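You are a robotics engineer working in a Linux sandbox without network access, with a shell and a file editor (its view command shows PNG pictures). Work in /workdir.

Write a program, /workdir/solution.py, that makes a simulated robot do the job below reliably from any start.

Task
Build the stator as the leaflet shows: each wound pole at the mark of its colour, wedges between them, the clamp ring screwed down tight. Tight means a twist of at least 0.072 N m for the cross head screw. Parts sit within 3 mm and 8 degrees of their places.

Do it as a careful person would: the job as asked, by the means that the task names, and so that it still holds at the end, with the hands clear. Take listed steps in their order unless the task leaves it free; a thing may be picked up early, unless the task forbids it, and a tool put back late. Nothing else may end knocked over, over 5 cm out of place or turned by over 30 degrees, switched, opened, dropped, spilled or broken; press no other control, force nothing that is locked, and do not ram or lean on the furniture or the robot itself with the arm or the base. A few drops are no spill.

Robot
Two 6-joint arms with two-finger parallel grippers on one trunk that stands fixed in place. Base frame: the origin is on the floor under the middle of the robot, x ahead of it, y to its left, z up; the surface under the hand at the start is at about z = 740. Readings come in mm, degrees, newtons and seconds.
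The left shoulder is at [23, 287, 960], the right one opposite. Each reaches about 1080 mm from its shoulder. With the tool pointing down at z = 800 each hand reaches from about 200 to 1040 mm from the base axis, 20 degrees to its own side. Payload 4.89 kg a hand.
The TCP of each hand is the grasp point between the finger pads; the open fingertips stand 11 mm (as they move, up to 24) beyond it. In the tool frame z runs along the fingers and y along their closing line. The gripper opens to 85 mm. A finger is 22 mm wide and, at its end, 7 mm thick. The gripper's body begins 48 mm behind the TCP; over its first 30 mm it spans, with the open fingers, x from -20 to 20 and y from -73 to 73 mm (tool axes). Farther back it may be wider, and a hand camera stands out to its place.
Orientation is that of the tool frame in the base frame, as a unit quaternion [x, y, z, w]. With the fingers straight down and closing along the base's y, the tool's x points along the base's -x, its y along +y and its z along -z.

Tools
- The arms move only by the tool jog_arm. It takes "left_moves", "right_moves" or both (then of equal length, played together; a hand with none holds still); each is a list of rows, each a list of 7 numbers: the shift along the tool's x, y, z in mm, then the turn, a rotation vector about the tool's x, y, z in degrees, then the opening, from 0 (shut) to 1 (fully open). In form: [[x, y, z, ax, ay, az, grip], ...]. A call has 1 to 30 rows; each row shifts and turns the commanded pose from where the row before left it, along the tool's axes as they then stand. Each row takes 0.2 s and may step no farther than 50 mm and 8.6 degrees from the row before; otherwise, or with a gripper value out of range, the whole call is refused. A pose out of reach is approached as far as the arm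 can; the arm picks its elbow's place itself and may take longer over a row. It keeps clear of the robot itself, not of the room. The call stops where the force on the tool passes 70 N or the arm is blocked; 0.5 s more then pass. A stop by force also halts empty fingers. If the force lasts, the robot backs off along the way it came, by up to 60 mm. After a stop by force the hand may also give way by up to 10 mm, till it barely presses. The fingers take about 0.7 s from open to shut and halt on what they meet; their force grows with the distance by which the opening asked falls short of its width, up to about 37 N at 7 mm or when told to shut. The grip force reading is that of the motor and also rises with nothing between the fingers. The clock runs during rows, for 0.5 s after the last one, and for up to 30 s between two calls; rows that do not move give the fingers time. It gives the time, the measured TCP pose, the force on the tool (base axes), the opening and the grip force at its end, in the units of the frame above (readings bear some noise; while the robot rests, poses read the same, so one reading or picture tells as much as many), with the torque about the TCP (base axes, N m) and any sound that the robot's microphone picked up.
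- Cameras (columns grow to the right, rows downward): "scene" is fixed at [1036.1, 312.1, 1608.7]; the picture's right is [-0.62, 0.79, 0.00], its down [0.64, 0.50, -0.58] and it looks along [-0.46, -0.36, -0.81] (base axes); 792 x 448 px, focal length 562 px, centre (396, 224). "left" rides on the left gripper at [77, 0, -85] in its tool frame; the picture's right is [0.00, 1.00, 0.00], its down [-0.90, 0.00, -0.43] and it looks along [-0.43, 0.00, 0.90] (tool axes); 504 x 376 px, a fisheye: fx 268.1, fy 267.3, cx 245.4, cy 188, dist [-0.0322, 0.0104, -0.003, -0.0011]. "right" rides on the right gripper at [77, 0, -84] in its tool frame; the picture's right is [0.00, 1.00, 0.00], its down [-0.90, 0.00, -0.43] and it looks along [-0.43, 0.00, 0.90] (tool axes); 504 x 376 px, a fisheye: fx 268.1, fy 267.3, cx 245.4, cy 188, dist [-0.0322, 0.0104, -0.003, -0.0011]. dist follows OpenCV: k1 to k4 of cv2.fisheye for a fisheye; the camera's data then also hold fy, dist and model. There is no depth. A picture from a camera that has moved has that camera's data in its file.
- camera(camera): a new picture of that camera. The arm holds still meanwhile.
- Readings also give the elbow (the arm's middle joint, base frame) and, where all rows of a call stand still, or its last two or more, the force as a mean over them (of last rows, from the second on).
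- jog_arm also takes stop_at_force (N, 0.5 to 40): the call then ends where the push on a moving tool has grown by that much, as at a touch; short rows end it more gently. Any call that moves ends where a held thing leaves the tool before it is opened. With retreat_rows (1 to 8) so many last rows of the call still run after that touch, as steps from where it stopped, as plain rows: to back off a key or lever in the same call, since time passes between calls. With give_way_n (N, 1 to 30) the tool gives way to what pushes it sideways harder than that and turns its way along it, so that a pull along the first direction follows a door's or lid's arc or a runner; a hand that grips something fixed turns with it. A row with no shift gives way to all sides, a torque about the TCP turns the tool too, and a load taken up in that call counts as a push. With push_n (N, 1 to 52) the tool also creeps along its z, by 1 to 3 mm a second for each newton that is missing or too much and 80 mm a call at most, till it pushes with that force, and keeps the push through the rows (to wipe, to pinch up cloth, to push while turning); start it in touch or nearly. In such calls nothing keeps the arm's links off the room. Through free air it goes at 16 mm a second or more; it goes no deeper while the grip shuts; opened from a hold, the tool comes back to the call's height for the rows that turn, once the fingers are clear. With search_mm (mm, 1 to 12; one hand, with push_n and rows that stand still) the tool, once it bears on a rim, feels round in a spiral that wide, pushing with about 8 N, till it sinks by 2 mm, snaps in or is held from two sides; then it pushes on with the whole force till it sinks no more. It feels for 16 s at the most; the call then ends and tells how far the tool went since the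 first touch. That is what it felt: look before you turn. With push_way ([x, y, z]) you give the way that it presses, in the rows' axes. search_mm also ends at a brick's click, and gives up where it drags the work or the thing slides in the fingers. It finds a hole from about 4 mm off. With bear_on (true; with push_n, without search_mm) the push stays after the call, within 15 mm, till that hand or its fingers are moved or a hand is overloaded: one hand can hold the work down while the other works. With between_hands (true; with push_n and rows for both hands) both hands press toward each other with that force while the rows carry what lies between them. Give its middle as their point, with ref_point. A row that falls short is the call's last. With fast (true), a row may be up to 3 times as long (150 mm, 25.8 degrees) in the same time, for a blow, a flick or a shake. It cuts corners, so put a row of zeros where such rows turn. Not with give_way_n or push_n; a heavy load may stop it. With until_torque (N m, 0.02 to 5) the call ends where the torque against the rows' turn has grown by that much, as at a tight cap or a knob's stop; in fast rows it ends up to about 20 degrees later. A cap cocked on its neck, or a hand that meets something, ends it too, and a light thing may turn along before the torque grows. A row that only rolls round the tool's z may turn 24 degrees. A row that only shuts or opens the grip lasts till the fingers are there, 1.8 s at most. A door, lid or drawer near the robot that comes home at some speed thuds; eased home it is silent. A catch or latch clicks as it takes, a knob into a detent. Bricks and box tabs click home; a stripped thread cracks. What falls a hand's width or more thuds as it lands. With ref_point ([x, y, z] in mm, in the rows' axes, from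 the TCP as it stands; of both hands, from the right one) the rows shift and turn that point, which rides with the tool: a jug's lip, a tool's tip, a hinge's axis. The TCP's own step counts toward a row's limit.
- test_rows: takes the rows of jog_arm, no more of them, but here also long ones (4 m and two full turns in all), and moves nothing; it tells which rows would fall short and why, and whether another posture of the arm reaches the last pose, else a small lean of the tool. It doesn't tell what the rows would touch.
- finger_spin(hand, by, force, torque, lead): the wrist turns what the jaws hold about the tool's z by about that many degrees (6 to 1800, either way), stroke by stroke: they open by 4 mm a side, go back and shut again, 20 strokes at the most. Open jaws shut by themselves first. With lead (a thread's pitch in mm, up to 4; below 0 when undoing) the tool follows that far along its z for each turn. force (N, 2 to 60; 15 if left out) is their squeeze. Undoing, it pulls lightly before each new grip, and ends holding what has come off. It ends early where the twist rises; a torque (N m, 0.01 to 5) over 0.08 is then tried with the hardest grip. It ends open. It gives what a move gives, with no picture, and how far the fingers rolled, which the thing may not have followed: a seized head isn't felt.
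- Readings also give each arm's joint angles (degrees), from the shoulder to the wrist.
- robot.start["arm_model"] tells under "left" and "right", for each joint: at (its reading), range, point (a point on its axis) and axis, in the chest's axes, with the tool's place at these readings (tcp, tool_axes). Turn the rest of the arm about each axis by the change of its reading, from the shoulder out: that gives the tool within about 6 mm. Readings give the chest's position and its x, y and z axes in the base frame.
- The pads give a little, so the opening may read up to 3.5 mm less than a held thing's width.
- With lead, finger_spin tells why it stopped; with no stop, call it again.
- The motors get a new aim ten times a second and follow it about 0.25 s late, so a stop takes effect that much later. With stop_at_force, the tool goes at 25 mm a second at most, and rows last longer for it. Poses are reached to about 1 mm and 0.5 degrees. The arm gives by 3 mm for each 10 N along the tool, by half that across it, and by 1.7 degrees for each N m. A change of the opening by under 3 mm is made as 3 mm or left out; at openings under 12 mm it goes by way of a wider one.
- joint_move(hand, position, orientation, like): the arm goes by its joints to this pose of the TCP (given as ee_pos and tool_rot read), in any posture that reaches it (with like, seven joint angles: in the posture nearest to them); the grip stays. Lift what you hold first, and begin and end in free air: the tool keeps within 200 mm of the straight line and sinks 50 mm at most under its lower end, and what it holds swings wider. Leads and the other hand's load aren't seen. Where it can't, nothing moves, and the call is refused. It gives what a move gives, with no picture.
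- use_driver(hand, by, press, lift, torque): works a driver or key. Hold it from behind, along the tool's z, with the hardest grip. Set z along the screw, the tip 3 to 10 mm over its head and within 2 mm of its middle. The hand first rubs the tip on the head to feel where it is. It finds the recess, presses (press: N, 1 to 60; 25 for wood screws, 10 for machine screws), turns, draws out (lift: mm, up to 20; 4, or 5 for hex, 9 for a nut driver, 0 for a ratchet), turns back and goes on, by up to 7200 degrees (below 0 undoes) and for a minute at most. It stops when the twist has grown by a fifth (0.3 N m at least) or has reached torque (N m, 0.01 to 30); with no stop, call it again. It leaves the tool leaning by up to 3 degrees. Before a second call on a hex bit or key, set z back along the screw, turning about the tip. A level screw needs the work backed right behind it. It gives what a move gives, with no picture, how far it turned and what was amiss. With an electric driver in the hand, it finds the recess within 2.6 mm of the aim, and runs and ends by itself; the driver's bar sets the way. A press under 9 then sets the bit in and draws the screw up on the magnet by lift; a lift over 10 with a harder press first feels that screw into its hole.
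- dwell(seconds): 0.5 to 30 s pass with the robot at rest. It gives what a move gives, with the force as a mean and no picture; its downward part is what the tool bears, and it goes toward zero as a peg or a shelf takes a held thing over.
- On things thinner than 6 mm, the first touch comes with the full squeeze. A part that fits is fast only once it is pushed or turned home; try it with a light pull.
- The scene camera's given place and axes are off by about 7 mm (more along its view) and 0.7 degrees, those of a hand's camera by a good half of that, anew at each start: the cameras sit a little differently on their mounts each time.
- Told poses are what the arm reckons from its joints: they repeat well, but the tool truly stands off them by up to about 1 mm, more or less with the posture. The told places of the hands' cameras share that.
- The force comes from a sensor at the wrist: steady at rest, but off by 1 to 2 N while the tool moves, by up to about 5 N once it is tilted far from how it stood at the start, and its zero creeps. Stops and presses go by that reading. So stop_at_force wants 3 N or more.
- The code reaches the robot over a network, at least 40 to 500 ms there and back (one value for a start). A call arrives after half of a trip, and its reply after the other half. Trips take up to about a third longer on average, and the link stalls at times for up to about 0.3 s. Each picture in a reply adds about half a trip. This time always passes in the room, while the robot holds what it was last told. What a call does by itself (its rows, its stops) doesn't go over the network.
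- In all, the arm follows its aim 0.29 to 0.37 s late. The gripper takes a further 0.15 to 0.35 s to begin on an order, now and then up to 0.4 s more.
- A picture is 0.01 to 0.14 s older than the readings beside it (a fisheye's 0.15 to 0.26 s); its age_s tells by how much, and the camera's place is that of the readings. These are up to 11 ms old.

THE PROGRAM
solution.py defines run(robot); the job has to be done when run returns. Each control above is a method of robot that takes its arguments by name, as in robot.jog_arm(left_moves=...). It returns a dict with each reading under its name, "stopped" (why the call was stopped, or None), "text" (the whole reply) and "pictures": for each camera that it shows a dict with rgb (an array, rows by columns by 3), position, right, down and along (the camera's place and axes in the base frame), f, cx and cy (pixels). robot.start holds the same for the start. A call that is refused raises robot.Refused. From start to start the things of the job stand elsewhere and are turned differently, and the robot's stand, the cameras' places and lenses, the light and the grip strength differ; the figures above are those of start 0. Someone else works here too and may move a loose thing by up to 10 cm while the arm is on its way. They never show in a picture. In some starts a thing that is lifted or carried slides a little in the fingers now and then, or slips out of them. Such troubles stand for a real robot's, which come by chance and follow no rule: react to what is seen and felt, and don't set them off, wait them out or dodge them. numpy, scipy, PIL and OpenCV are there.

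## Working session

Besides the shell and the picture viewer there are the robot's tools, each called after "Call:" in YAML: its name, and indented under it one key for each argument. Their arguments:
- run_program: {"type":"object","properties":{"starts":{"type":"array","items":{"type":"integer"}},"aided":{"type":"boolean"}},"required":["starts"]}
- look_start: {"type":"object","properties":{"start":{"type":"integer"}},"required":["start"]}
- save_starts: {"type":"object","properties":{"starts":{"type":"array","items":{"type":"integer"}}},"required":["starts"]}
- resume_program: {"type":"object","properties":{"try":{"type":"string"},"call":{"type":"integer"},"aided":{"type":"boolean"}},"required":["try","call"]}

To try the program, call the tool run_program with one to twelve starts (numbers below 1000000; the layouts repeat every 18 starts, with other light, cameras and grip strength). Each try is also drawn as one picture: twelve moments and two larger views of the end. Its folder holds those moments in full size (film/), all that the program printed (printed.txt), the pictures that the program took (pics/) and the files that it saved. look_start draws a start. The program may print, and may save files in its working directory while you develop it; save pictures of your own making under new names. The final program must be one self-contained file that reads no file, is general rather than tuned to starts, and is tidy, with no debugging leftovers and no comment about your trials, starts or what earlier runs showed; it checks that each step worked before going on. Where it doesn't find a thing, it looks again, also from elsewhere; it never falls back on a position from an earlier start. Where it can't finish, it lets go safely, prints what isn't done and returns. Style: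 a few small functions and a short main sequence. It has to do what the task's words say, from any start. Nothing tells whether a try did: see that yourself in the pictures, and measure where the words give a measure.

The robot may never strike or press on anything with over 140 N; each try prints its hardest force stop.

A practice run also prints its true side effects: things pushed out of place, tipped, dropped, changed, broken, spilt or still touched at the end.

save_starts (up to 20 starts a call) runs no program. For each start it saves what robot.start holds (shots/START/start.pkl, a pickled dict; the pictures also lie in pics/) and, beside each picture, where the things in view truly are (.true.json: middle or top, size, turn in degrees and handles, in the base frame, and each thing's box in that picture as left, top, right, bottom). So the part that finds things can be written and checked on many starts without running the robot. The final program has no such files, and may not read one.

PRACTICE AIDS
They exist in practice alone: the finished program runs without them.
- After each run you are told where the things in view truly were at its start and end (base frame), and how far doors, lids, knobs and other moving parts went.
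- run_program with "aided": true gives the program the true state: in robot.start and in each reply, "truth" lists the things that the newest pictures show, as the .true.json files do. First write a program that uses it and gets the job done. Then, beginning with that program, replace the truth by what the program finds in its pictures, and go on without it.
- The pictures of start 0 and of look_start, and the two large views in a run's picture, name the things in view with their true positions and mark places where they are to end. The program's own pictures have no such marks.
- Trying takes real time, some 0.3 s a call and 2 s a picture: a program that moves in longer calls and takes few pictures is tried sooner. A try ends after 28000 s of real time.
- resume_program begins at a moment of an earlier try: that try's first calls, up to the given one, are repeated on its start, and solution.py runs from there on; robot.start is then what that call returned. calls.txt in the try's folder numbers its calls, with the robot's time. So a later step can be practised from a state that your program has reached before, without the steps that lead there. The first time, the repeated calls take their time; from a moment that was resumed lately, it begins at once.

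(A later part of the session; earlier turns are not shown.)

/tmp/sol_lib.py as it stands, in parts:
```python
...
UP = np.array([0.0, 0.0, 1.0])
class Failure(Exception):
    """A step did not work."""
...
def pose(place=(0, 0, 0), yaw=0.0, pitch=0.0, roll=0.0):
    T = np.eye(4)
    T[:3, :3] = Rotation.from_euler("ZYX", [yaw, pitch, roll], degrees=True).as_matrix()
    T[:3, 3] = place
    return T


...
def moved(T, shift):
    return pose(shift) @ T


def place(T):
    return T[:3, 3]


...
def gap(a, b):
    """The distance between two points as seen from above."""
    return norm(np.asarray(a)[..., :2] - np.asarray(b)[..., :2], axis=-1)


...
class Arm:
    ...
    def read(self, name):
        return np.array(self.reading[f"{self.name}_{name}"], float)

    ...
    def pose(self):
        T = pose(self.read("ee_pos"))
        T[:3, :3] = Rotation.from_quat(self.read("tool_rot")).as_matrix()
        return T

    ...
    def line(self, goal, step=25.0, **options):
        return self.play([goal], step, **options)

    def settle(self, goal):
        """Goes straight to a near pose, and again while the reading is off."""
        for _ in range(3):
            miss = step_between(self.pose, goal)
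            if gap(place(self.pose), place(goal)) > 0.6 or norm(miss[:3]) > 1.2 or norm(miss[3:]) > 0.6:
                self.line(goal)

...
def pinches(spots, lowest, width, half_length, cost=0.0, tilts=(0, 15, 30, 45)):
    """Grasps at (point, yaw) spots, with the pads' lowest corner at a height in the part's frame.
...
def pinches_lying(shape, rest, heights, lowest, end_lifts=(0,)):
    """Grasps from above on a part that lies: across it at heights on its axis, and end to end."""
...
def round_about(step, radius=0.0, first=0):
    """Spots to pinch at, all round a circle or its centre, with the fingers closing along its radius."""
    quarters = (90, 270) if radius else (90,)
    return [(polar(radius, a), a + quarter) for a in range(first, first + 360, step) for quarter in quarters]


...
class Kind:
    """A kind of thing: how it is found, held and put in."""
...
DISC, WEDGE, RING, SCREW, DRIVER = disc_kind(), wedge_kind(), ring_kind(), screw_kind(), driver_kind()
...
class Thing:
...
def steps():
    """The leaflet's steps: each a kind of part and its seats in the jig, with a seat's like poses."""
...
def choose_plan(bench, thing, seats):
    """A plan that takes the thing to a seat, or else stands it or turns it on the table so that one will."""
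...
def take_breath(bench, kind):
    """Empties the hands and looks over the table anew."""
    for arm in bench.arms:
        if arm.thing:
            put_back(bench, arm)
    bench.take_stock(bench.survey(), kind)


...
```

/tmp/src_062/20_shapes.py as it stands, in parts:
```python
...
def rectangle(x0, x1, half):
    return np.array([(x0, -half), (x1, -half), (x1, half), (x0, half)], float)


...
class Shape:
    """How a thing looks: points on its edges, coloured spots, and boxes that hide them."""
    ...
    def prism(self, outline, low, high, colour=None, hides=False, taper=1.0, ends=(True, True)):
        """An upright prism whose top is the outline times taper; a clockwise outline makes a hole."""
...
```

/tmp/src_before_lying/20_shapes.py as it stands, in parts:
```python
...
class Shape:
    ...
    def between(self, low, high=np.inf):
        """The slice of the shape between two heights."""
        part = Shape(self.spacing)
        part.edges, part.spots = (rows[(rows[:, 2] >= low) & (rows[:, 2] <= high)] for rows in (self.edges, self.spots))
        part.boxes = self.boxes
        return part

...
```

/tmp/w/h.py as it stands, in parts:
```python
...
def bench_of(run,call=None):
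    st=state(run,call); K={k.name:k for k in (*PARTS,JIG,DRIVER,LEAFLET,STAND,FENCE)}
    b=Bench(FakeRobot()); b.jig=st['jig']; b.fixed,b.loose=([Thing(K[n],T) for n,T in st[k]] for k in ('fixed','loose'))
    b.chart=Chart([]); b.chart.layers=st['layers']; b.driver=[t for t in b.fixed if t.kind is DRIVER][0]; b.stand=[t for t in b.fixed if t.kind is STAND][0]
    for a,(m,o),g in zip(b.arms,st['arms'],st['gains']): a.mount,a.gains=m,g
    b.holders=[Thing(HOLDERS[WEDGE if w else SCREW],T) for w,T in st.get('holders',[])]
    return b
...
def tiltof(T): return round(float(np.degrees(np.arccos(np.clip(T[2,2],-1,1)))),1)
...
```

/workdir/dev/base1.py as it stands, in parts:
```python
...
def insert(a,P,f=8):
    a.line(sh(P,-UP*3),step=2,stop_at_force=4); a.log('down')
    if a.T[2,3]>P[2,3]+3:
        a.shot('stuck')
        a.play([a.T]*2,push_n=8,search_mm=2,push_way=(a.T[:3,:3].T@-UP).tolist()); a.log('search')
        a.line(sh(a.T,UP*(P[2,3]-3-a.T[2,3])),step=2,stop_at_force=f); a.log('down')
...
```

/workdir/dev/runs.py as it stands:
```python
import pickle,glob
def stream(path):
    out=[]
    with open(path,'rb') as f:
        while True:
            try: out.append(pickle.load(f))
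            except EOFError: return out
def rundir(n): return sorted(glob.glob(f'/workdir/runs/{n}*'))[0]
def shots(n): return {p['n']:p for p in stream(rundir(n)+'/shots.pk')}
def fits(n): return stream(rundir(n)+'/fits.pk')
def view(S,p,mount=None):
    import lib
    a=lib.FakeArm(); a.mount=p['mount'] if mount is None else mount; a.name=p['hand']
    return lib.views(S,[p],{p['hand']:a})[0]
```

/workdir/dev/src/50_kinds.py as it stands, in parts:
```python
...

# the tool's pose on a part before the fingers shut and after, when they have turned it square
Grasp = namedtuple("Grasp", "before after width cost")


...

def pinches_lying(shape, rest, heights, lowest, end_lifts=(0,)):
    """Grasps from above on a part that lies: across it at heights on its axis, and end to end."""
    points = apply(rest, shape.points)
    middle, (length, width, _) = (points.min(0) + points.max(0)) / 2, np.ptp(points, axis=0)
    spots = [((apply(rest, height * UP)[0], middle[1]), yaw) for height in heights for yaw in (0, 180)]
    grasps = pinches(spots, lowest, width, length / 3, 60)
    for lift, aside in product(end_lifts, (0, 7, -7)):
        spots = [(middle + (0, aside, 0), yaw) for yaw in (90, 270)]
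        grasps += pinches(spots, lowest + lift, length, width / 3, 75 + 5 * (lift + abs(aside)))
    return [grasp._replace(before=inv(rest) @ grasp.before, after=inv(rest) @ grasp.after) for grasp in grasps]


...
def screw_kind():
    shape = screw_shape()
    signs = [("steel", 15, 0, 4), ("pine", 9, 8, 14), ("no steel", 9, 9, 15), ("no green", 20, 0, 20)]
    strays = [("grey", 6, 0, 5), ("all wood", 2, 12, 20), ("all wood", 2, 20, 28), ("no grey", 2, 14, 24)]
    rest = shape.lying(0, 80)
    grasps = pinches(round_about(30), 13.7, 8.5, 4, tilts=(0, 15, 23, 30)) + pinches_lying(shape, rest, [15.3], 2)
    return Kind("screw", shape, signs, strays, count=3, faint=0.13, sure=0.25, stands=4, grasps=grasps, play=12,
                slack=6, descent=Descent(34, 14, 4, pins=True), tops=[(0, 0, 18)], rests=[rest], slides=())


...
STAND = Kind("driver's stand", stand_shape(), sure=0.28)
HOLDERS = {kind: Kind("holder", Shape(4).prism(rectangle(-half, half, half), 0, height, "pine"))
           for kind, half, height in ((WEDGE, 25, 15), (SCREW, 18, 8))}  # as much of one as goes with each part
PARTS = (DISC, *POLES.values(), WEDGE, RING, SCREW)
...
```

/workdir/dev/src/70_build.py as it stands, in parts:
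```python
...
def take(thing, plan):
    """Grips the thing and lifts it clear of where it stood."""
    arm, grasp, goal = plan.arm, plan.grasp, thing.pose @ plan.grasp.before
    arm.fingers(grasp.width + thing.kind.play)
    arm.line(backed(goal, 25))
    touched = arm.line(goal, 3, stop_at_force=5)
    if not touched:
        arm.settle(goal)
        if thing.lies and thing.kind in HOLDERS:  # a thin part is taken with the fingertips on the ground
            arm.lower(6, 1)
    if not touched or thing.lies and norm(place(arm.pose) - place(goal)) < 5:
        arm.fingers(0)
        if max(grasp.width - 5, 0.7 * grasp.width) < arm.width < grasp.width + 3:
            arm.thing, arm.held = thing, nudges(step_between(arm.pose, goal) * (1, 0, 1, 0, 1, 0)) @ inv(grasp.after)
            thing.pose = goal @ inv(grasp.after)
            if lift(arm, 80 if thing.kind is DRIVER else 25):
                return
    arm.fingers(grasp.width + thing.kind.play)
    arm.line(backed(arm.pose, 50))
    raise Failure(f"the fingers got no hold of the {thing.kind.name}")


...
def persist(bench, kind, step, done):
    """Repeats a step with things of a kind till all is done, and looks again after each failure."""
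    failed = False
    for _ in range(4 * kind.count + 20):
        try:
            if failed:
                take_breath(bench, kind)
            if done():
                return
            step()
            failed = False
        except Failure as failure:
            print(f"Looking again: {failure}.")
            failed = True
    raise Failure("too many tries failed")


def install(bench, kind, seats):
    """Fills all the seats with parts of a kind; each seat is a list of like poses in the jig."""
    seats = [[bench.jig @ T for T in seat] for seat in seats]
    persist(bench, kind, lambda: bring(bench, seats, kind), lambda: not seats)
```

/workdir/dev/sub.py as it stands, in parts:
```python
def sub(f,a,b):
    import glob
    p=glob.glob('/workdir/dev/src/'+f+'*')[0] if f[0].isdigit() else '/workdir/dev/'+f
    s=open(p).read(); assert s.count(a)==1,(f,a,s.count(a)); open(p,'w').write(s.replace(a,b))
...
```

View /tmp/m.png

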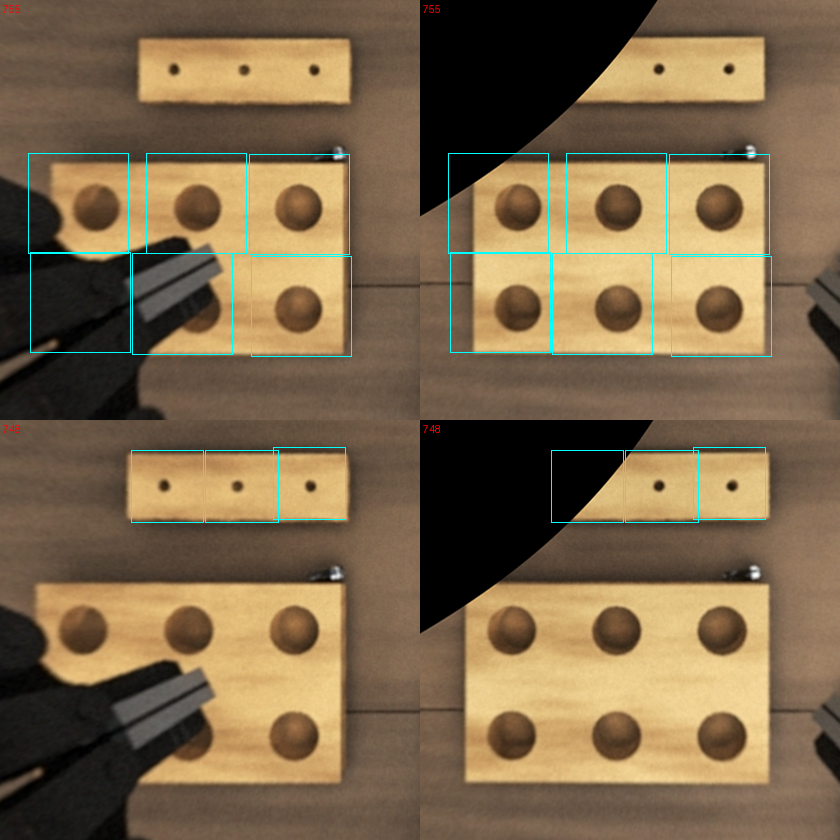

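```bash
cd /workdir/dev; python3 - <<'E'
from sub import *
sub('50', '''# the tool's pose on a part before the fingers shut and after, when they have turned it square
Grasp = namedtuple("Grasp", "before after width cost")
''', '''# The tool's pose on a part before the fingers shut and after, when they have turned it square.
# Fingers that come down beside a lying part first slide up to it.
Grasp = namedtuple("Grasp", "before after width cost slide", defaults=[0 * UP])
''')
sub('50', '''def pinches_lying(shape, rest, heights, lowest, end_lifts=(0,)):''', '''def pinches_lying(shape, rest, heights, lowest, end_lifts=(0,), asides=(0, 7, -7)):''')
sub('50', '''    for lift, aside in product(end_lifts, (0, 7, -7)):
        spots = [(middle + (0, aside, 0), yaw) for yaw in (90, 270)]
        grasps += pinches(spots, lowest + lift, length, width / 3, 75 + 5 * (lift + abs(aside)))
''', '''    for lift, aside in product(end_lifts, asides):
        spots = [(middle + (0, aside, 0), yaw) for yaw in (90, 270)]
        ends = pinches(spots, lowest + lift, length, width / 3, 75 + 5 * (lift + abs(aside)))
        grasps += [grasp._replace(slide=-aside * rest[1, :3] * (abs(aside) > 7)) for grasp in ends]
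''')
sub('50', '''    grasps = pinches(round_about(30), 13.7, 8.5, 4, tilts=(0, 15, 23, 30)) + pinches_lying(shape, rest, [15.3], 2)
''', '''    grasps = pinches(round_about(30), 13.7, 8.5, 4, tilts=(0, 15, 23, 30))
    grasps += pinches_lying(shape, rest, [15.3], 2, asides=(0, 8, -8, 11, -11, 14, -14, 18, -18))
''')
sub('50', '''HOLDERS = {kind: Kind("holder", Shape(4).prism(rectangle(-half, half, half), 0, height, "pine"))
           for kind, half, height in ((WEDGE, 25, 15), (SCREW, 18, 8))}''', '''HOLDERS = {kind: Kind("holder", Shape(3).prism(rectangle(-half, half, half), 0, height, "pine"), margin=3)
           for kind, half, height in ((WEDGE, 22, 15), (SCREW, 16, 8))}''')
sub('70', '''        arm.settle(goal)
        if thing.lies''', '''        arm.settle(goal)
        if grasp.slide.any():
            arm.line(moved(arm.pose, thing.pose[:3, :3] @ grasp.slide), 1.5, stop_at_force=3)
        if thing.lies''')
between('70', '''    failed = False
    for _ in range(4 * kind.count + 20):''', 'def install', '''    failures = 0
    for _ in range(4 * kind.count + 20):
        try:
            if failures:
                take_breath(bench, kind)
            if done():
                return
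            step()
            failures = 0
        except Failure as failure:
            failures += 1
            if failures > 12:
                raise
            print(f"Looking again: {failure}.")
    raise Failure("too many tries failed")


''')
E
sed -n 45,98p src/20_shapes.py; cd ..; dev/build.sh; cat > /tmp/w/gap.py <<'E'
import sys; sys.path.insert(0,'/tmp/w')
from h import *
b=bench_of('062_start11005',625)
t=[t for t in b.loose if t.kind is SCREW][0]
seats=[b.jig@T for T in list(steps())[-1][1][2]]
for dy in (0,-1,-2,1):
    t2=Thing(SCREW,moved(t.pose,(0,dy,0))); b.loose=[t2]; t0=time.time()
    p=choose_plan(b,t2,seats)
    print(dy,p and (p.arm.name,p.grasp.cost,np.round(t2.pose[:3,:3]@p.grasp.slide,1),np.round(place(t2.pose@p.grasp.before),1),np.round(place(p.goal)),tiltof(p.goal)),round(time.time()-t0,1))
E
OMP_NUM_THREADS=1 python3 /tmp/w/gap.py
```

```text
    def edge(self, a, b, face, other, smooth=False):
        rows = [np.r_[p, unit(b - a), face, other, smooth] for p in along(a, b, self.spacing)]
        self.edges = np.vstack([self.edges, *rows])

    def spot(self, points, normal, colour):
        if colour:
            rows = [np.r_[p, normal, list(COLOURS).index(colour)] for p in points]
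            self.spots = np.vstack([self.spots, *rows])
        return self

    def paint(self, outline, z, colour=None):
        """A flat outline that runs anticlockwise round its colour."""
        corners = np.c_[outline, np.full(len(outline), z)]
        for a, b in zip(corners, np.roll(corners, -1, 0)):
            self.edge(a, b, UP, UP)
            self.spot(along(a, b, 2 * self.spacing) + 2 * np.cross(UP, unit(b - a)), UP, colour)
        return self

    def prism(self, outline, low, high, colour=None, hides=False, taper=1.0, ends=(True, True)):
        """An upright prism whose top is the outline times taper; a clockwise outline makes a hole."""
        feet = np.c_[outline, np.full(len(outline), low)]
        heads = np.c_[np.multiply(outline, taper), np.full(len(outline), high)]
        sides = unit(np.cross(np.roll(feet, -1, 0) - feet, heads - feet))
        for k, side in enumerate(sides):
            after = (k + 1) % len(sides)
            self.edge(feet[k], heads[k], side, sides[k - 1], side @ sides[k - 1] > 0.85)
            for corners, way, sharp in zip((feet, heads), (-UP, UP), ends):
                if sharp is not None:
                    self.edge(corners[k], corners[after], side, way if sharp else side)
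                if sharp:
                    self.spot(along(corners[k], corners[after], 2 * self.spacing) - 2 * side, way, colour)
            if high - low > 10:
                for foot, head in zip(*(along(c[k], c[after], 2 * self.spacing) for c in (feet, heads))):
                    self.spot(along(foot, head, 2 * self.spacing), side, colour)
        if hides:
            self.boxes = np.vstack([self.boxes, [[feet.min(0) + 0.3, heads.max(0) - 0.3]]])
        return self

    @property
    def points(self):
        return np.vstack([self.edges[:, :3], self.spots[:, :3]])

    def middle(self, T):
        """The middle of the shape's axis when its pose is T."""
        return apply(T, (0, 0, (self.edges[:, 2].min() + self.edges[:, 2].max()) / 2))

    def lying(self, roll, pitch=90):
        """Its pose when it lies along the x axis, rolled about its own."""
        T = pose(pitch=pitch) @ pose(yaw=roll)
        return moved(T, (-self.middle(T)[0], 0, -apply(T, self.points)[:, 2].min()))


POLE_ANGLES = {"red": (0, 180), "yellow": (60, 240), "blue": (120, 300)}
ok
Still running in the background as job /tmp/bash_jobs.1000/3c7951d8dfe0 (pid 25579).
```

```bash
kill -- -$(cat /tmp/bash_jobs.1000/3c7951d8dfe0/pid) 2>/dev/null; ps aux | grep -v grep | grep python | head; cd /workdir; cat /tmp/w/gap.py; diff -r /tmp/src_062 dev/src; cat /tmp/bash_jobs.1000/3c7951d8dfe0/stdout
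```

```text
agent    25590 99.8  0.0      0     0 ?        Z    13:05  10:37 [python3.13] <defunct>
import sys; sys.path.insert(0,'/tmp/w')
from h import *
b=bench_of('062_start11005',625)
t=[t for t in b.loose if t.kind is SCREW][0]
seats=[b.jig@T for T in list(steps())[-1][1][2]]
for dy in (0,-1,-2,1):
    t2=Thing(SCREW,moved(t.pose,(0,dy,0))); b.loose=[t2]; t0=time.time()
    p=choose_plan(b,t2,seats)
    print(dy,p and (p.arm.name,p.grasp.cost,np.round(t2.pose[:3,:3]@p.grasp.slide,1),np.round(place(t2.pose@p.grasp.before),1),np.round(place(p.goal)),tiltof(p.goal)),round(time.time()-t0,1))
diff -r /tmp/src_062/50_kinds.py dev/src/50_kinds.py
4,5c4,6
< # the tool's pose on a part before the fingers shut and after, when they have turned it square
< Grasp = namedtuple("Grasp", "before after width cost")
---
> # The tool's pose on a part before the fingers shut and after, when they have turned it square.
> # Fingers that come down beside a lying part first slide up to it.
> Grasp = namedtuple("Grasp", "before after width cost slide", defaults=[0 * UP])
23c24
< def pinches_lying(shape, rest, heights, lowest, end_lifts=(0,)):
---
> def pinches_lying(shape, rest, heights, lowest, end_lifts=(0,), asides=(0, 7, -7)):
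29c30
<     for lift, aside in product(end_lifts, (0, 7, -7)):
---
>     for lift, aside in product(end_lifts, asides):
31c32,33
<         grasps += pinches(spots, lowest + lift, length, width / 3, 75 + 5 * (lift + abs(aside)))
---
>         ends = pinches(spots, lowest + lift, length, width / 3, 75 + 5 * (lift + abs(aside)))
>         grasps += [grasp._replace(slide=-aside * rest[1, :3] * (abs(aside) > 7)) for grasp in ends]
116c118,119
<     grasps = pinches(round_about(30), 13.7, 8.5, 4, tilts=(0, 15, 23, 30)) + pinches_lying(shape, rest, [15.3], 2)
---
>     grasps = pinches(round_about(30), 13.7, 8.5, 4, tilts=(0, 15, 23, 30))
>     grasps += pinches_lying(shape, rest, [15.3], 2, asides=(0, 8, -8, 11, -11, 14, -14, 18, -18))
141,142c144,145
< HOLDERS = {kind: Kind("holder", Shape(4).prism(rectangle(-half, half, half), 0, height, "pine"))
<            for kind, half, height in ((WEDGE, 25, 15), (SCREW, 18, 8))}  # as much of one as goes with each part
---
> HOLDERS = {kind: Kind("holder", Shape(3).prism(rectangle(-half, half, half), 0, height, "pine"), margin=3)
>            for kind, half, height in ((WEDGE, 22, 15), (SCREW, 16, 8))}  # as much of one as goes with each part
diff -r /tmp/src_062/70_build.py dev/src/70_build.py
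46a47,48
>         if grasp.slide.any():
>             arm.line(moved(arm.pose, thing.pose[:3, :3] @ grasp.slide), 1.5, stop_at_force=3)
178c180
<     failed = False
---
>     failures = 0
181c183
<             if failed:
---
>             if failures:
186c188
<             failed = False
---
>             failures = 0
187a190,192
>             failures += 1
>             if failures > 12:
>                 raise
189d193
<             failed = True

    def edge(self, a, b, face, other, smooth=False):
        rows = [np.r_[p, unit(b - a), face, other, smooth] for p in along(a, b, self.spacing)]
        self.edges = np.vstack([self.edges, *rows])

    def spot(self, points, normal, colour):
        if colour:
            rows = [np.r_[p, normal, list(COLOURS).index(colour)] for p in points]
            self.spots = np.vstack([self.spots, *rows])
        return self

    def paint(self, outline, z, colour=None):
        """A flat outline that runs anticlockwise round its colour."""
        corners = np.c_[outline, np.full(len(outline), z)]
        for a, b in zip(corners, np.roll(corners, -1, 0)):
            self.edge(a, b, UP, UP)
            self.spot(along(a, b, 2 * self.spacing) + 2 * np.cross(UP, unit(b - a)), UP, colour)
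        return self

    def prism(self, outline, low, high, colour=None, hides=False, taper=1.0, ends=(True, True)):
        """An upright prism whose top is the outline times taper; a clockwise outline makes a hole."""
        feet = np.c_[outline, np.full(len(outline), low)]
        heads = np.c_[np.multiply(outline, taper), np.full(len(outline), high)]
        sides = unit(np.cross(np.roll(feet, -1, 0) - feet, heads - feet))
        for k, side in enumerate(sides):
            after = (k + 1) % len(sides)
            self.edge(feet[k], heads[k], side, sides[k - 1], side @ sides[k - 1] > 0.85)
            for corners, way, sharp in zip((feet, heads), (-UP, UP), ends):
                if sharp is not None:
                    self.edge(corners[k], corners[after], side, way if sharp else side)
                if sharp:
                    self.spot(along(corners[k], corners[after], 2 * self.spacing) - 2 * side, way, colour)
            if high - low > 10:
                for foot, head in zip(*(along(c[k], c[after], 2 * self.spacing) for c in (feet, heads))):
                    self.spot(along(foot, head, 2 * self.spacing), side, colour)
        if hides:
            self.boxes = np.vstack([self.boxes, [[feet.min(0) + 0.3, heads.max(0) - 0.3]]])
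        return self

    @property
    def points(self):
        return np.vstack([self.edges[:, :3], self.spots[:, :3]])

    def middle(self, T):
        """The middle of the shape's axis when its pose is T."""
        return apply(T, (0, 0, (self.edges[:, 2].min() + self.edges[:, 2].max()) / 2))

    def lying(self, roll, pitch=90):
        """Its pose when it lies along the x axis, rolled about its own."""
        T = pose(pitch=pitch) @ pose(yaw=roll)
        return moved(T, (-self.middle(T)[0], 0, -apply(T, self.points)[:, 2].min()))


POLE_ANGLES = {"red": (0, 180), "yellow": (60, 240), "blue": (120, 300)}
ok
```

```bash
cd /workdir; cat /tmp/w/h.py; cat dev/src/60_*.py
```

```text
import sys,glob,pickle,time; sys.path.insert(0,'/workdir/dev')
from lib import *
S=load(); from sol_lib import *
import runs
def state(run,call=None):
    fs=sorted(glob.glob(runs.rundir(run)+'/state*.pkl'),key=lambda f:int(f.split('state')[-1][:-4]))
    if call is not None: fs=[f for f in fs if int(f.split('state')[-1][:-4])<=call] or fs[:1]
    return pickle.load(open(fs[-1],'rb'))
def bench_of(run,call=None):
    st=state(run,call); K={k.name:k for k in (*PARTS,JIG,DRIVER,LEAFLET,STAND,FENCE)}
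    b=Bench(FakeRobot()); b.jig=st['jig']; b.fixed,b.loose=([Thing(K[n],T) for n,T in st[k]] for k in ('fixed','loose'))
    b.chart=Chart([]); b.chart.layers=st['layers']; b.driver=[t for t in b.fixed if t.kind is DRIVER][0]; b.stand=[t for t in b.fixed if t.kind is STAND][0]
    for a,(m,o),g in zip(b.arms,st['arms'],st['gains']): a.mount,a.gains=m,g
    b.holders=[Thing(HOLDERS[WEDGE if w else SCREW],T) for w,T in st.get('holders',[])]
    return b
def getviews(run,b,ns,cache={}):
    if run not in cache: cache.clear(); cache[run]=runs.shots(run)
    return bviews(S,b,[cache[run][n] for n in ns])
def boxmid(shape,T): return apply(T,(shape.points.min(0)+shape.points.max(0))/2)
def tiltof(T): return round(float(np.degrees(np.arccos(np.clip(T[2,2],-1,1)))),1)
def headof(T): return round(float(np.degrees(np.arctan2(T[1,2],T[0,2]))),1)

# ------------------------------------------------------------------ the bench

def best_views(shape, T, views, count=2):
    """The nearest views that show most of a thing."""
    points = apply(T, shape.edges[::4, :3])
    shown = [(view.shows(points).mean(), view) for view in views]
    most = max(share for share, _ in shown)
    views = [view for share, view in shown if share >= 0.75 * most]
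    return sorted(views, key=lambda view: norm(place(view.camera) - place(T)))[:count]


def mistaken(thing, views):
    """Whether a pole looks more like one of another colour."""
    def likeness(kind):
        return rating([view.scorer(kind.shape, thing.pose) for view in views], thing.pose[None])[0]

    return thing.kind in POLES.values() and max(POLES.values(), key=likeness) is not thing.kind


def fits_lying(thing, views, lift=0, grain=1.0):
    """For each way that a thing may lie, its best pose near its place, so much over the table, and the rating."""
    span, spot = min(20, thing.looks.edges[:, 2].max() * 0.6), np.r_[thing.middle[:2], TABLE + lift]
    spans = (span, span, 0, 0, 0, 180)
    return [fit(thing.looks, moved(rest, spot), views, spans, grain=grain) for rest in thing.kind.rests]


def locate(guess, views):
    """The pose and rating of a thing near a guess; on the table, where it does not plainly stand, it may lie."""
    fits = [fit(guess.looks, guess.pose, views, (10, 10, 0, 0, 0, guess.kind.turn))]
    if guess.fell or fits[0][1] < 0.42 and not guess.kind.stands:
        fits += [(T, score - 0.08) for T, score in fits_lying(guess, views)]
    return best_of(fits)


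def locate_fallen(guess, views):
    """The pose and rating of a thing that may have fallen: it may lie on something low, or lean on it."""
    kind, fallen = guess.kind, Thing(guess.kind, pose(np.r_[guess.middle[:2], TABLE]))
    shape, fits = fallen.looks, []
    grain = max(1, np.ptp(shape.points, axis=0).max() / 55)
    for lift in (0, 8, 16):
        fits += fits_lying(fallen, views, lift, grain)
    for lift in {0, 8, kind.stands}:
        fits.append(fit(shape, moved(fallen.pose, lift * UP), views, (15, 15, 0, 0, 0, kind.turn), grain=grain))
    starts = [T for T, _ in sorted(fits, key=lambda result: -result[1])[:4]]
    starts += [T @ pose(2 * shape.middle(np.eye(4)), roll=180) for T in starts if kind.rests]
    for start, (lean, doubt) in product(starts, ((0, 0.02), (24, 0.1 if kind is SCREW else 0.06))):
        roll = 0 if len(kind.rests) == 1 and start[2, 2] < 0.9 else lean  # a round thing shows no roll
        pivot = pose(shape.middle(start), heading(start[:3, 2]))
        T, score = fit(shape, start, views, (4, 4, 8, roll, lean, 5), pivot, grain)
        fits.append((T, score - doubt))
    lifts = [apply(T, shape.points)[:, 2].min() - TABLE for T, _ in fits]
    return best_of((T, score - 0.03 * (lift > 6)) for (T, score), lift in zip(fits, lifts) if lift > -3)


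class Bench:
    """The arms, and what is known of the things before them."""

    def __init__(self, robot):
        self.arms = [Arm(robot, "left"), Arm(robot, "right")]
        self.jig, self.driver, self.stand, self.chart = None, None, None, None
        self.fixed, self.loose, self.holders = [], [], []
        self.blanks = []  # places that were tried, and where nothing should be left
        self.surveys, self.tight = 0, 0  # how often the table was looked over, and how many screws are tight

    def relief(self, but=None):
        """What stands in a hand's way; the holders are low, and count only for a thing that lies."""
        holders = self.holders if but and but.lies else []
        return Relief([thing for thing in self.fixed + self.loose + holders if thing is not but])

    def park(self, arm):
        goal = moved(pointing(0), (350, -400 * arm.side, 1150))
        if norm(place(arm.pose) - place(goal)) > 20:
            arm.travel(goal, self.relief())

    def call(self, arm):
        """Gets the other arm out of this one's way."""
        for other in self.arms:
            if other is not arm and gap(place(other.pose), other.base) > 320:
                self.park(other)

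    def survey(self):
        """Pictures of the whole table from above, each time from somewhat other places."""
        views, (dx, dy) = [], ((0, 0), (-50, 70), (20, -70))[self.surveys % 3]
        self.surveys += 1
        for arm in self.arms:
            if self.jig is not None:
                self.call(arm)
            arm.fingers(0)
            for x, tilt in ((850, 15), (700, 0), (480, 0)):
                goal = moved(pointing(0, tilt), (x + dx, -(170 + dy) * arm.side, 1080))
                if arm.reaches(goal):
                    arm.travel(goal, self.relief())
                    views.append(arm.look())
            arm.gains = white_balance([view for view in views if view.arm is arm])
            self.park(arm)
        return views

    def missing(self, kind):
        return kind.count - sum(thing.kind is kind for thing in self.fixed)

    def tries(self, thing):
        """How often a hand has been at the thing's place before."""
        return sum(gap(thing.middle, blank) < 15 for blank in self.blanks)

    def sightings(self, kind, chart, astray=False):
        """The things of a kind that a chart shows round the jig, the likeliest first."""
        offsets = abs((chart.grid - self.jig[:2, 3]) @ self.jig[:2, :2])
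        radii, found, things = norm(offsets, axis=-1), [], []
        searches = [(kind.signs, kind.stands, (offsets.max(-1) > 92) & (radii < WORK), 0)]
        if astray and kind.strays:
            searches.append((kind.strays, 0, (radii > BORE) & (radii < WORK), 0.1))
        for signs, height, within, doubt in searches:
            for point, strength in chart.peaks(signs, kind.count + 3, 16 if kind is SCREW else 26, within):
                thing = Thing(kind, pose(point + height * UP))
                views = best_views(kind.shape, thing.pose, chart.views)
                thing.pose, score = locate(thing, views)
                if score > kind.faint and gap(thing.middle, place(self.jig)) > BORE and not mistaken(thing, views):
                    against = doubt + 0.1 * self.tries(thing) + gap(point, place(self.jig)) / 4000
                    found.append((score + 0.15 * strength - against, thing))
        for _, thing in sorted(found, key=lambda entry: -entry[0]):
            if all(gap(thing.middle, other.middle) > 15 for other in things):
                things.append(thing)
        return things

    def examine(self, thing):
        """Looks at a thing from all round to find how it lies; tells whether it is there."""
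        arm = min(self.arms, key=lambda arm: gap(arm.base, thing.middle))
        views = self.views_round(arm, thing.middle, 70 if thing.kind is SCREW else 120)
        T, score = locate_fallen(thing, views) if views else (None, 0)
        if score > thing.kind.sure and gap(thing.kind.shape.middle(T), place(self.jig)) > BORE:
            thing.pose = T
            return True
        self.blanks.append(thing.middle)
        return False

    def confirmed(self, kind, astray):
        """The sightings of a kind that hold good; what has fallen, or strayed, is examined first."""
        known, things = [thing.middle for thing in (*self.loose, self.driver) if not thing.fell], []
        for thing in self.sightings(kind, self.chart, astray):
            strayed = astray and (self.tries(thing) or all(gap(spot, thing.middle) > 8 for spot in known))
            if not (strayed or thing.fell) or self.examine(thing):
                if all(gap(thing.middle, other.middle) > 10 for other in things):
                    things.append(thing)
                    yield thing

    def take_stock(self, views, astray=None):
        """Finds all that is not yet built in; things of the kind that is astray are also sought where they fell."""
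        self.chart = Chart(views)
        self.loose = [thing for kind in PARTS
                      for thing in islice(self.confirmed(kind, kind is astray), self.missing(kind))]
        self.driver.pose = next(self.confirmed(DRIVER, DRIVER is astray), self.driver).pose

    def find_fixtures(self, views):
        """Finds the jig, the driver and the leaflet, which stands behind the jig; tells whether it did."""
        chart = Chart(views)
        fits = [fit(JIG.shape, pose(point), best_views(JIG.shape, pose(point), views, 1), (20, 20, 0, 0, 0, 180))
                for point, _ in chart.peaks(JIG.signs, 2, 80)]
        jig, score = best_of(fits)
        if score < JIG.sure:
            return False
        self.jig = calibrate(views, jig)
        drivers = self.sightings(DRIVER, chart)
        if not drivers:
            return False
        leaflet = self.jig @ pose((0, -220, 0))
        near = best_views(LEAFLET.shape, leaflet, views, 3)
        for spans, grain in (((150, 150, 0, 0, 0, 20), 5), ((20, 20, 0, 0, 0, 4), 1)):
            leaflet = fit(LEAFLET.shape, leaflet, near, spans, grain=grain)[0]
        self.driver, self.stand = drivers[0], Thing(STAND, pose(np.r_[place(drivers[0].pose)[:2], TABLE]))
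        self.fixed = [Thing(JIG, self.jig), Thing(FENCE, self.jig), Thing(LEAFLET, leaflet), self.driver, self.stand]
        return True

    def views_round(self, arm, centre, distance=120):
        """Pictures of a point with the hand turned three ways."""
        self.call(arm)
        arm.fingers(0)
        relief, outward, views = self.relief(), heading(centre - arm.base), []
        for roll in (-110, 0, 110):
            goals = [pose(centre, outward, -tilt) @ pointing(roll + more) @ pose((-35, 0, -distance - back))
                     for back in (0, 50) for tilt in (0, 10, 20, 30, 45) for more in (0, 25, -25)]
            goals = [T for T in goals if arm.reaches(T, 5) and arm.clearance(T, relief, 0) > 30]
            if goals:
                arm.travel(goals[0], relief)
                views.append(arm.look())
        return views

    def explore(self):
        views = self.survey()
        while not self.find_fixtures(views):
            if self.surveys == 3:
                raise Failure("the jig or the driver was not found")
            views = self.survey()
        for arm in self.arms:
            views += self.views_round(arm, apply(self.jig, RIM * UP))
        self.jig = self.fixed[0].pose = calibrate(views, self.jig)
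        self.blanks = [apply(self.jig, (x, y, 0)) for x in (-82, 82) for y in (-82, 82)]  # the jig's own bolts
        self.take_stock(views)
        self.holders = [Thing(HOLDERS[thing.kind], moved(self.jig, (place(thing.pose) - place(self.jig)) * (1, 1, 0)))
                        for thing in self.loose if thing.kind in HOLDERS]


def calibrate(views, jig):
    """Works out how the cameras sit on the hands from their views of the jig; gives the jig's pose."""
    arms = sorted({view.arm for view in views}, key=lambda arm: arm.name)
    marks = JIG.shape.edges[::6, :3]
    for spans in ((12, 12, 12, 0, 0, 0), (3, 3, 3, 0, 0, 2)):
        sights = []
        for view in views:
            shown = view.shows(apply(jig, marks))
            T, score = fit(JIG.shape, jig, [view], spans) if shown.mean() > 0.7 else (None, 0)
            if score > JIG.sure:
                sights.append((view, marks[shown], view.pixels(marks[shown], T)))

        def errors(x):
            for arm, mount in zip(arms, x[3:].reshape(-1, 6)):
                arm.mount = nudges(mount)
            T = nudged(jig, (x[0], x[1], 0, 0, 0, x[2]))
            misses = [(view.pixels(points, T) - pixels).ravel() / 3 for view, points, pixels in sights]
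            return np.concatenate(misses + [x[3:] / np.tile([4, 4, 6, 0.4, 0.4, 0.4], len(arms))])

        x = least_squares(errors, np.zeros(3 + 6 * len(arms)), loss="soft_l1").x
        errors(x)
        jig = nudged(jig, (x[0], x[1], 0, 0, 0, x[2]))
    return jig


Plan = namedtuple("Plan", "arm grasp goal")


def plans(bench, thing, goals, descent, relief):
    """The ways to take a thing to one of the goals with one grasp, the best first."""
    kind, options = thing.kind, []
    takes = thing.pose @ [grasp.before for grasp in kind.grasps]
    puts = np.array(goals)[None] @ np.array([grasp.after for grasp in kind.grasps])[:, None]
    for arm in bench.arms:
        fits = arm.reaches(takes, 3) & arm.reaches(moved(takes, 25 * UP), 3)
        fits = fits[:, None] & arm.reaches(puts, 3) & arm.reaches(moved(puts, descent.entry * UP), 3)
        now, take, put = (arm.posture(T)[0] for T in (arm.pose, takes, puts))
        turning = abs(take[:, 5] - now[5])[:, None] + abs(put[..., 5] - take[:, None, 5])
        costs = np.array([grasp.cost for grasp in kind.grasps])[:, None] + turning / 40 + (
            put[..., 1] + take[:, None, 1]) / 100 + 3 * (now[2] > 1100)
        options += [(costs[g, s], Plan(arm, kind.grasps[g], goals[s])) for g, s in zip(*np.nonzero(fits))]
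    blocked = set()
    for _, plan in sorted(options, key=lambda option: option[0]):
        put, key = moved(plan.goal @ plan.grasp.after, descent.drop * UP), (plan.arm, id(plan.grasp))
        if key in blocked or not can_take(plan, thing, relief):
            blocked.add(key)
        elif plan.arm.clearance(put, relief, plan.grasp.width + kind.slack) > -0.5:
            yield plan


def can_take(plan, thing, relief):
    way = [backed(thing.pose @ plan.grasp.before, distance) for distance in (0, 25, 50)]
    opening = plan.grasp.width + thing.kind.play
    return all(plan.arm.reaches(T, -1) and plan.arm.clearance(T, relief, opening) > 0.5 for T in way)


def turns(spot, rest=np.eye(4)):
    return [pose(np.r_[spot[:2], TABLE], yaw) @ rest for yaw in range(0, 360, 30)]


def free_stops(bench, thing, rest):
    """For each place round the jig, the roomiest and nearest first, the poses that the thing has room for."""
    others = KDTree(np.vstack([t.points[:, :2] for t in bench.fixed + bench.loose + bench.holders if t is not thing]))
    bare, roomy = bench.chart.bareness(20), bench.chart.bareness(60)
    spots = [apply(bench.jig, polar(radius, a)) for radius in range(140, 300, 30) for a in range(0, 360, 15)]
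    for spot in sorted(spots, key=lambda spot: min(gap(spot, arm.base) for arm in bench.arms) - 800 * roomy(spot)):
        stops = [Thing(thing.kind, T) for T in turns(spot, rest)]
        stops = [stop for stop in stops if bare(stop.points) > 0.8 and others.query(stop.points[::5, :2])[0].min() > 28]
        if stops:
            yield stops


def detour(bench, thing, relief, suits, rest=np.eye(4)):
    """A plan that sets the thing down on the table, in a pose that suits what is to follow."""
    for stops in islice(free_stops(bench, thing, rest), 20):
        goals = [stop.pose for stop in stops if suits(stop)]
        for plan in plans(bench, thing, goals, SET_DOWN, relief) if goals else ():
            return plan
    return None


def lay_anew(bench, thing, relief, suits):
    """A plan that lays a fallen thing on the bare table so that it suits, or else just nearer to the robot."""
    rests = sorted(thing.kind.rests, key=lambda rest: -rest[2, :3] @ thing.pose[2, :3])[:3]
    ways = (detour(bench, thing, relief, test, rest) for test in (suits, bool) for rest in rests)
    return next(filter(None, ways), None)


def choose_plan(bench, thing, seats):
    """A plan that takes the thing to a seat, or else stands it or turns it on the table so that one will."""
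    relief = bench.relief(but=thing)

    def to_seat(thing, most):
        plan = next(plans(bench, thing, seats, thing.kind.descent, relief), None)
        return plan if plan and plan.grasp.cost <= most else None

    def to_stand(thing):
        return next(plans(bench, thing, turns(place(thing.pose)), SET_DOWN, relief), None)

    def to_stop(most):
        return detour(bench, thing, relief, lambda stop: to_seat(stop, most))

    plan = to_seat(thing, 32) or to_stop(20) or to_stop(30) or to_seat(thing, np.inf)
    return plan or (lay_anew(bench, thing, relief, to_stand) if thing.lies else None)


def next_move(bench, kind, seats):
    """A part of this kind that a hand can take, or else a neighbour in its way, and how to plan for it."""
    wanted = [thing for thing in bench.loose if thing.kind is kind]
    if not wanted:
        raise Failure(f"a {kind.name} was not found")
    for thing in wanted:
        if choose_plan(bench, thing, seats):
            return thing, lambda: choose_plan(bench, thing, seats)
    spot = wanted[0].middle
    bench.blanks.append(spot)
    for thing in sorted(bench.loose, key=lambda other: gap(place(other.pose), spot)):
        def aside():
            return detour(bench, thing, bench.relief(but=thing), lambda stop: gap(place(stop.pose), spot) > 130)

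        if thing.kind not in (kind, WEDGE, SCREW) and gap(place(thing.pose), spot) < 120 and aside():
            return thing, aside
    raise Failure(f"no hand can take the {kind.name} where it is needed")
```

```bash
cd /workdir/dev; cat > /tmp/w/gap2.py <<'E'
import faulthandler; faulthandler.dump_traceback_later(40, repeat=True)
exec(open('/tmp/w/gap.py').read())
E
OMP_NUM_THREADS=1 timeout 100 python3 -u /tmp/w/gap2.py 2>&1 | tail -40
```

```text
Timeout (0:00:40)!
Thread 0x00007fe72e8c5780 (most recent call first):
  File "/tmp/sol_lib.py", line 573 in posture
  File "/tmp/sol_lib.py", line 589 in reaches
  File "/tmp/sol_lib.py", line 1156 in <genexpr>
  File "/tmp/sol_lib.py", line 1156 in can_take
  File "/tmp/sol_lib.py", line 1147 in plans
  File "/tmp/sol_lib.py", line 1196 in to_seat
  File "/tmp/sol_lib.py", line 1203 in <lambda>
  File "/tmp/sol_lib.py", line 1178 in detour
  File "/tmp/sol_lib.py", line 1203 in to_stop
  File "/tmp/sol_lib.py", line 1205 in choose_plan
  File "<string>", line 8 in <module>
  File "/tmp/w/gap2.py", line 2 in <module>
Timeout (0:00:40)!
Thread 0x00007fe72e8c5780 (most recent call first):
  File "/tmp/sol_lib.py", line ??? in pose
  <invalid frame>
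```

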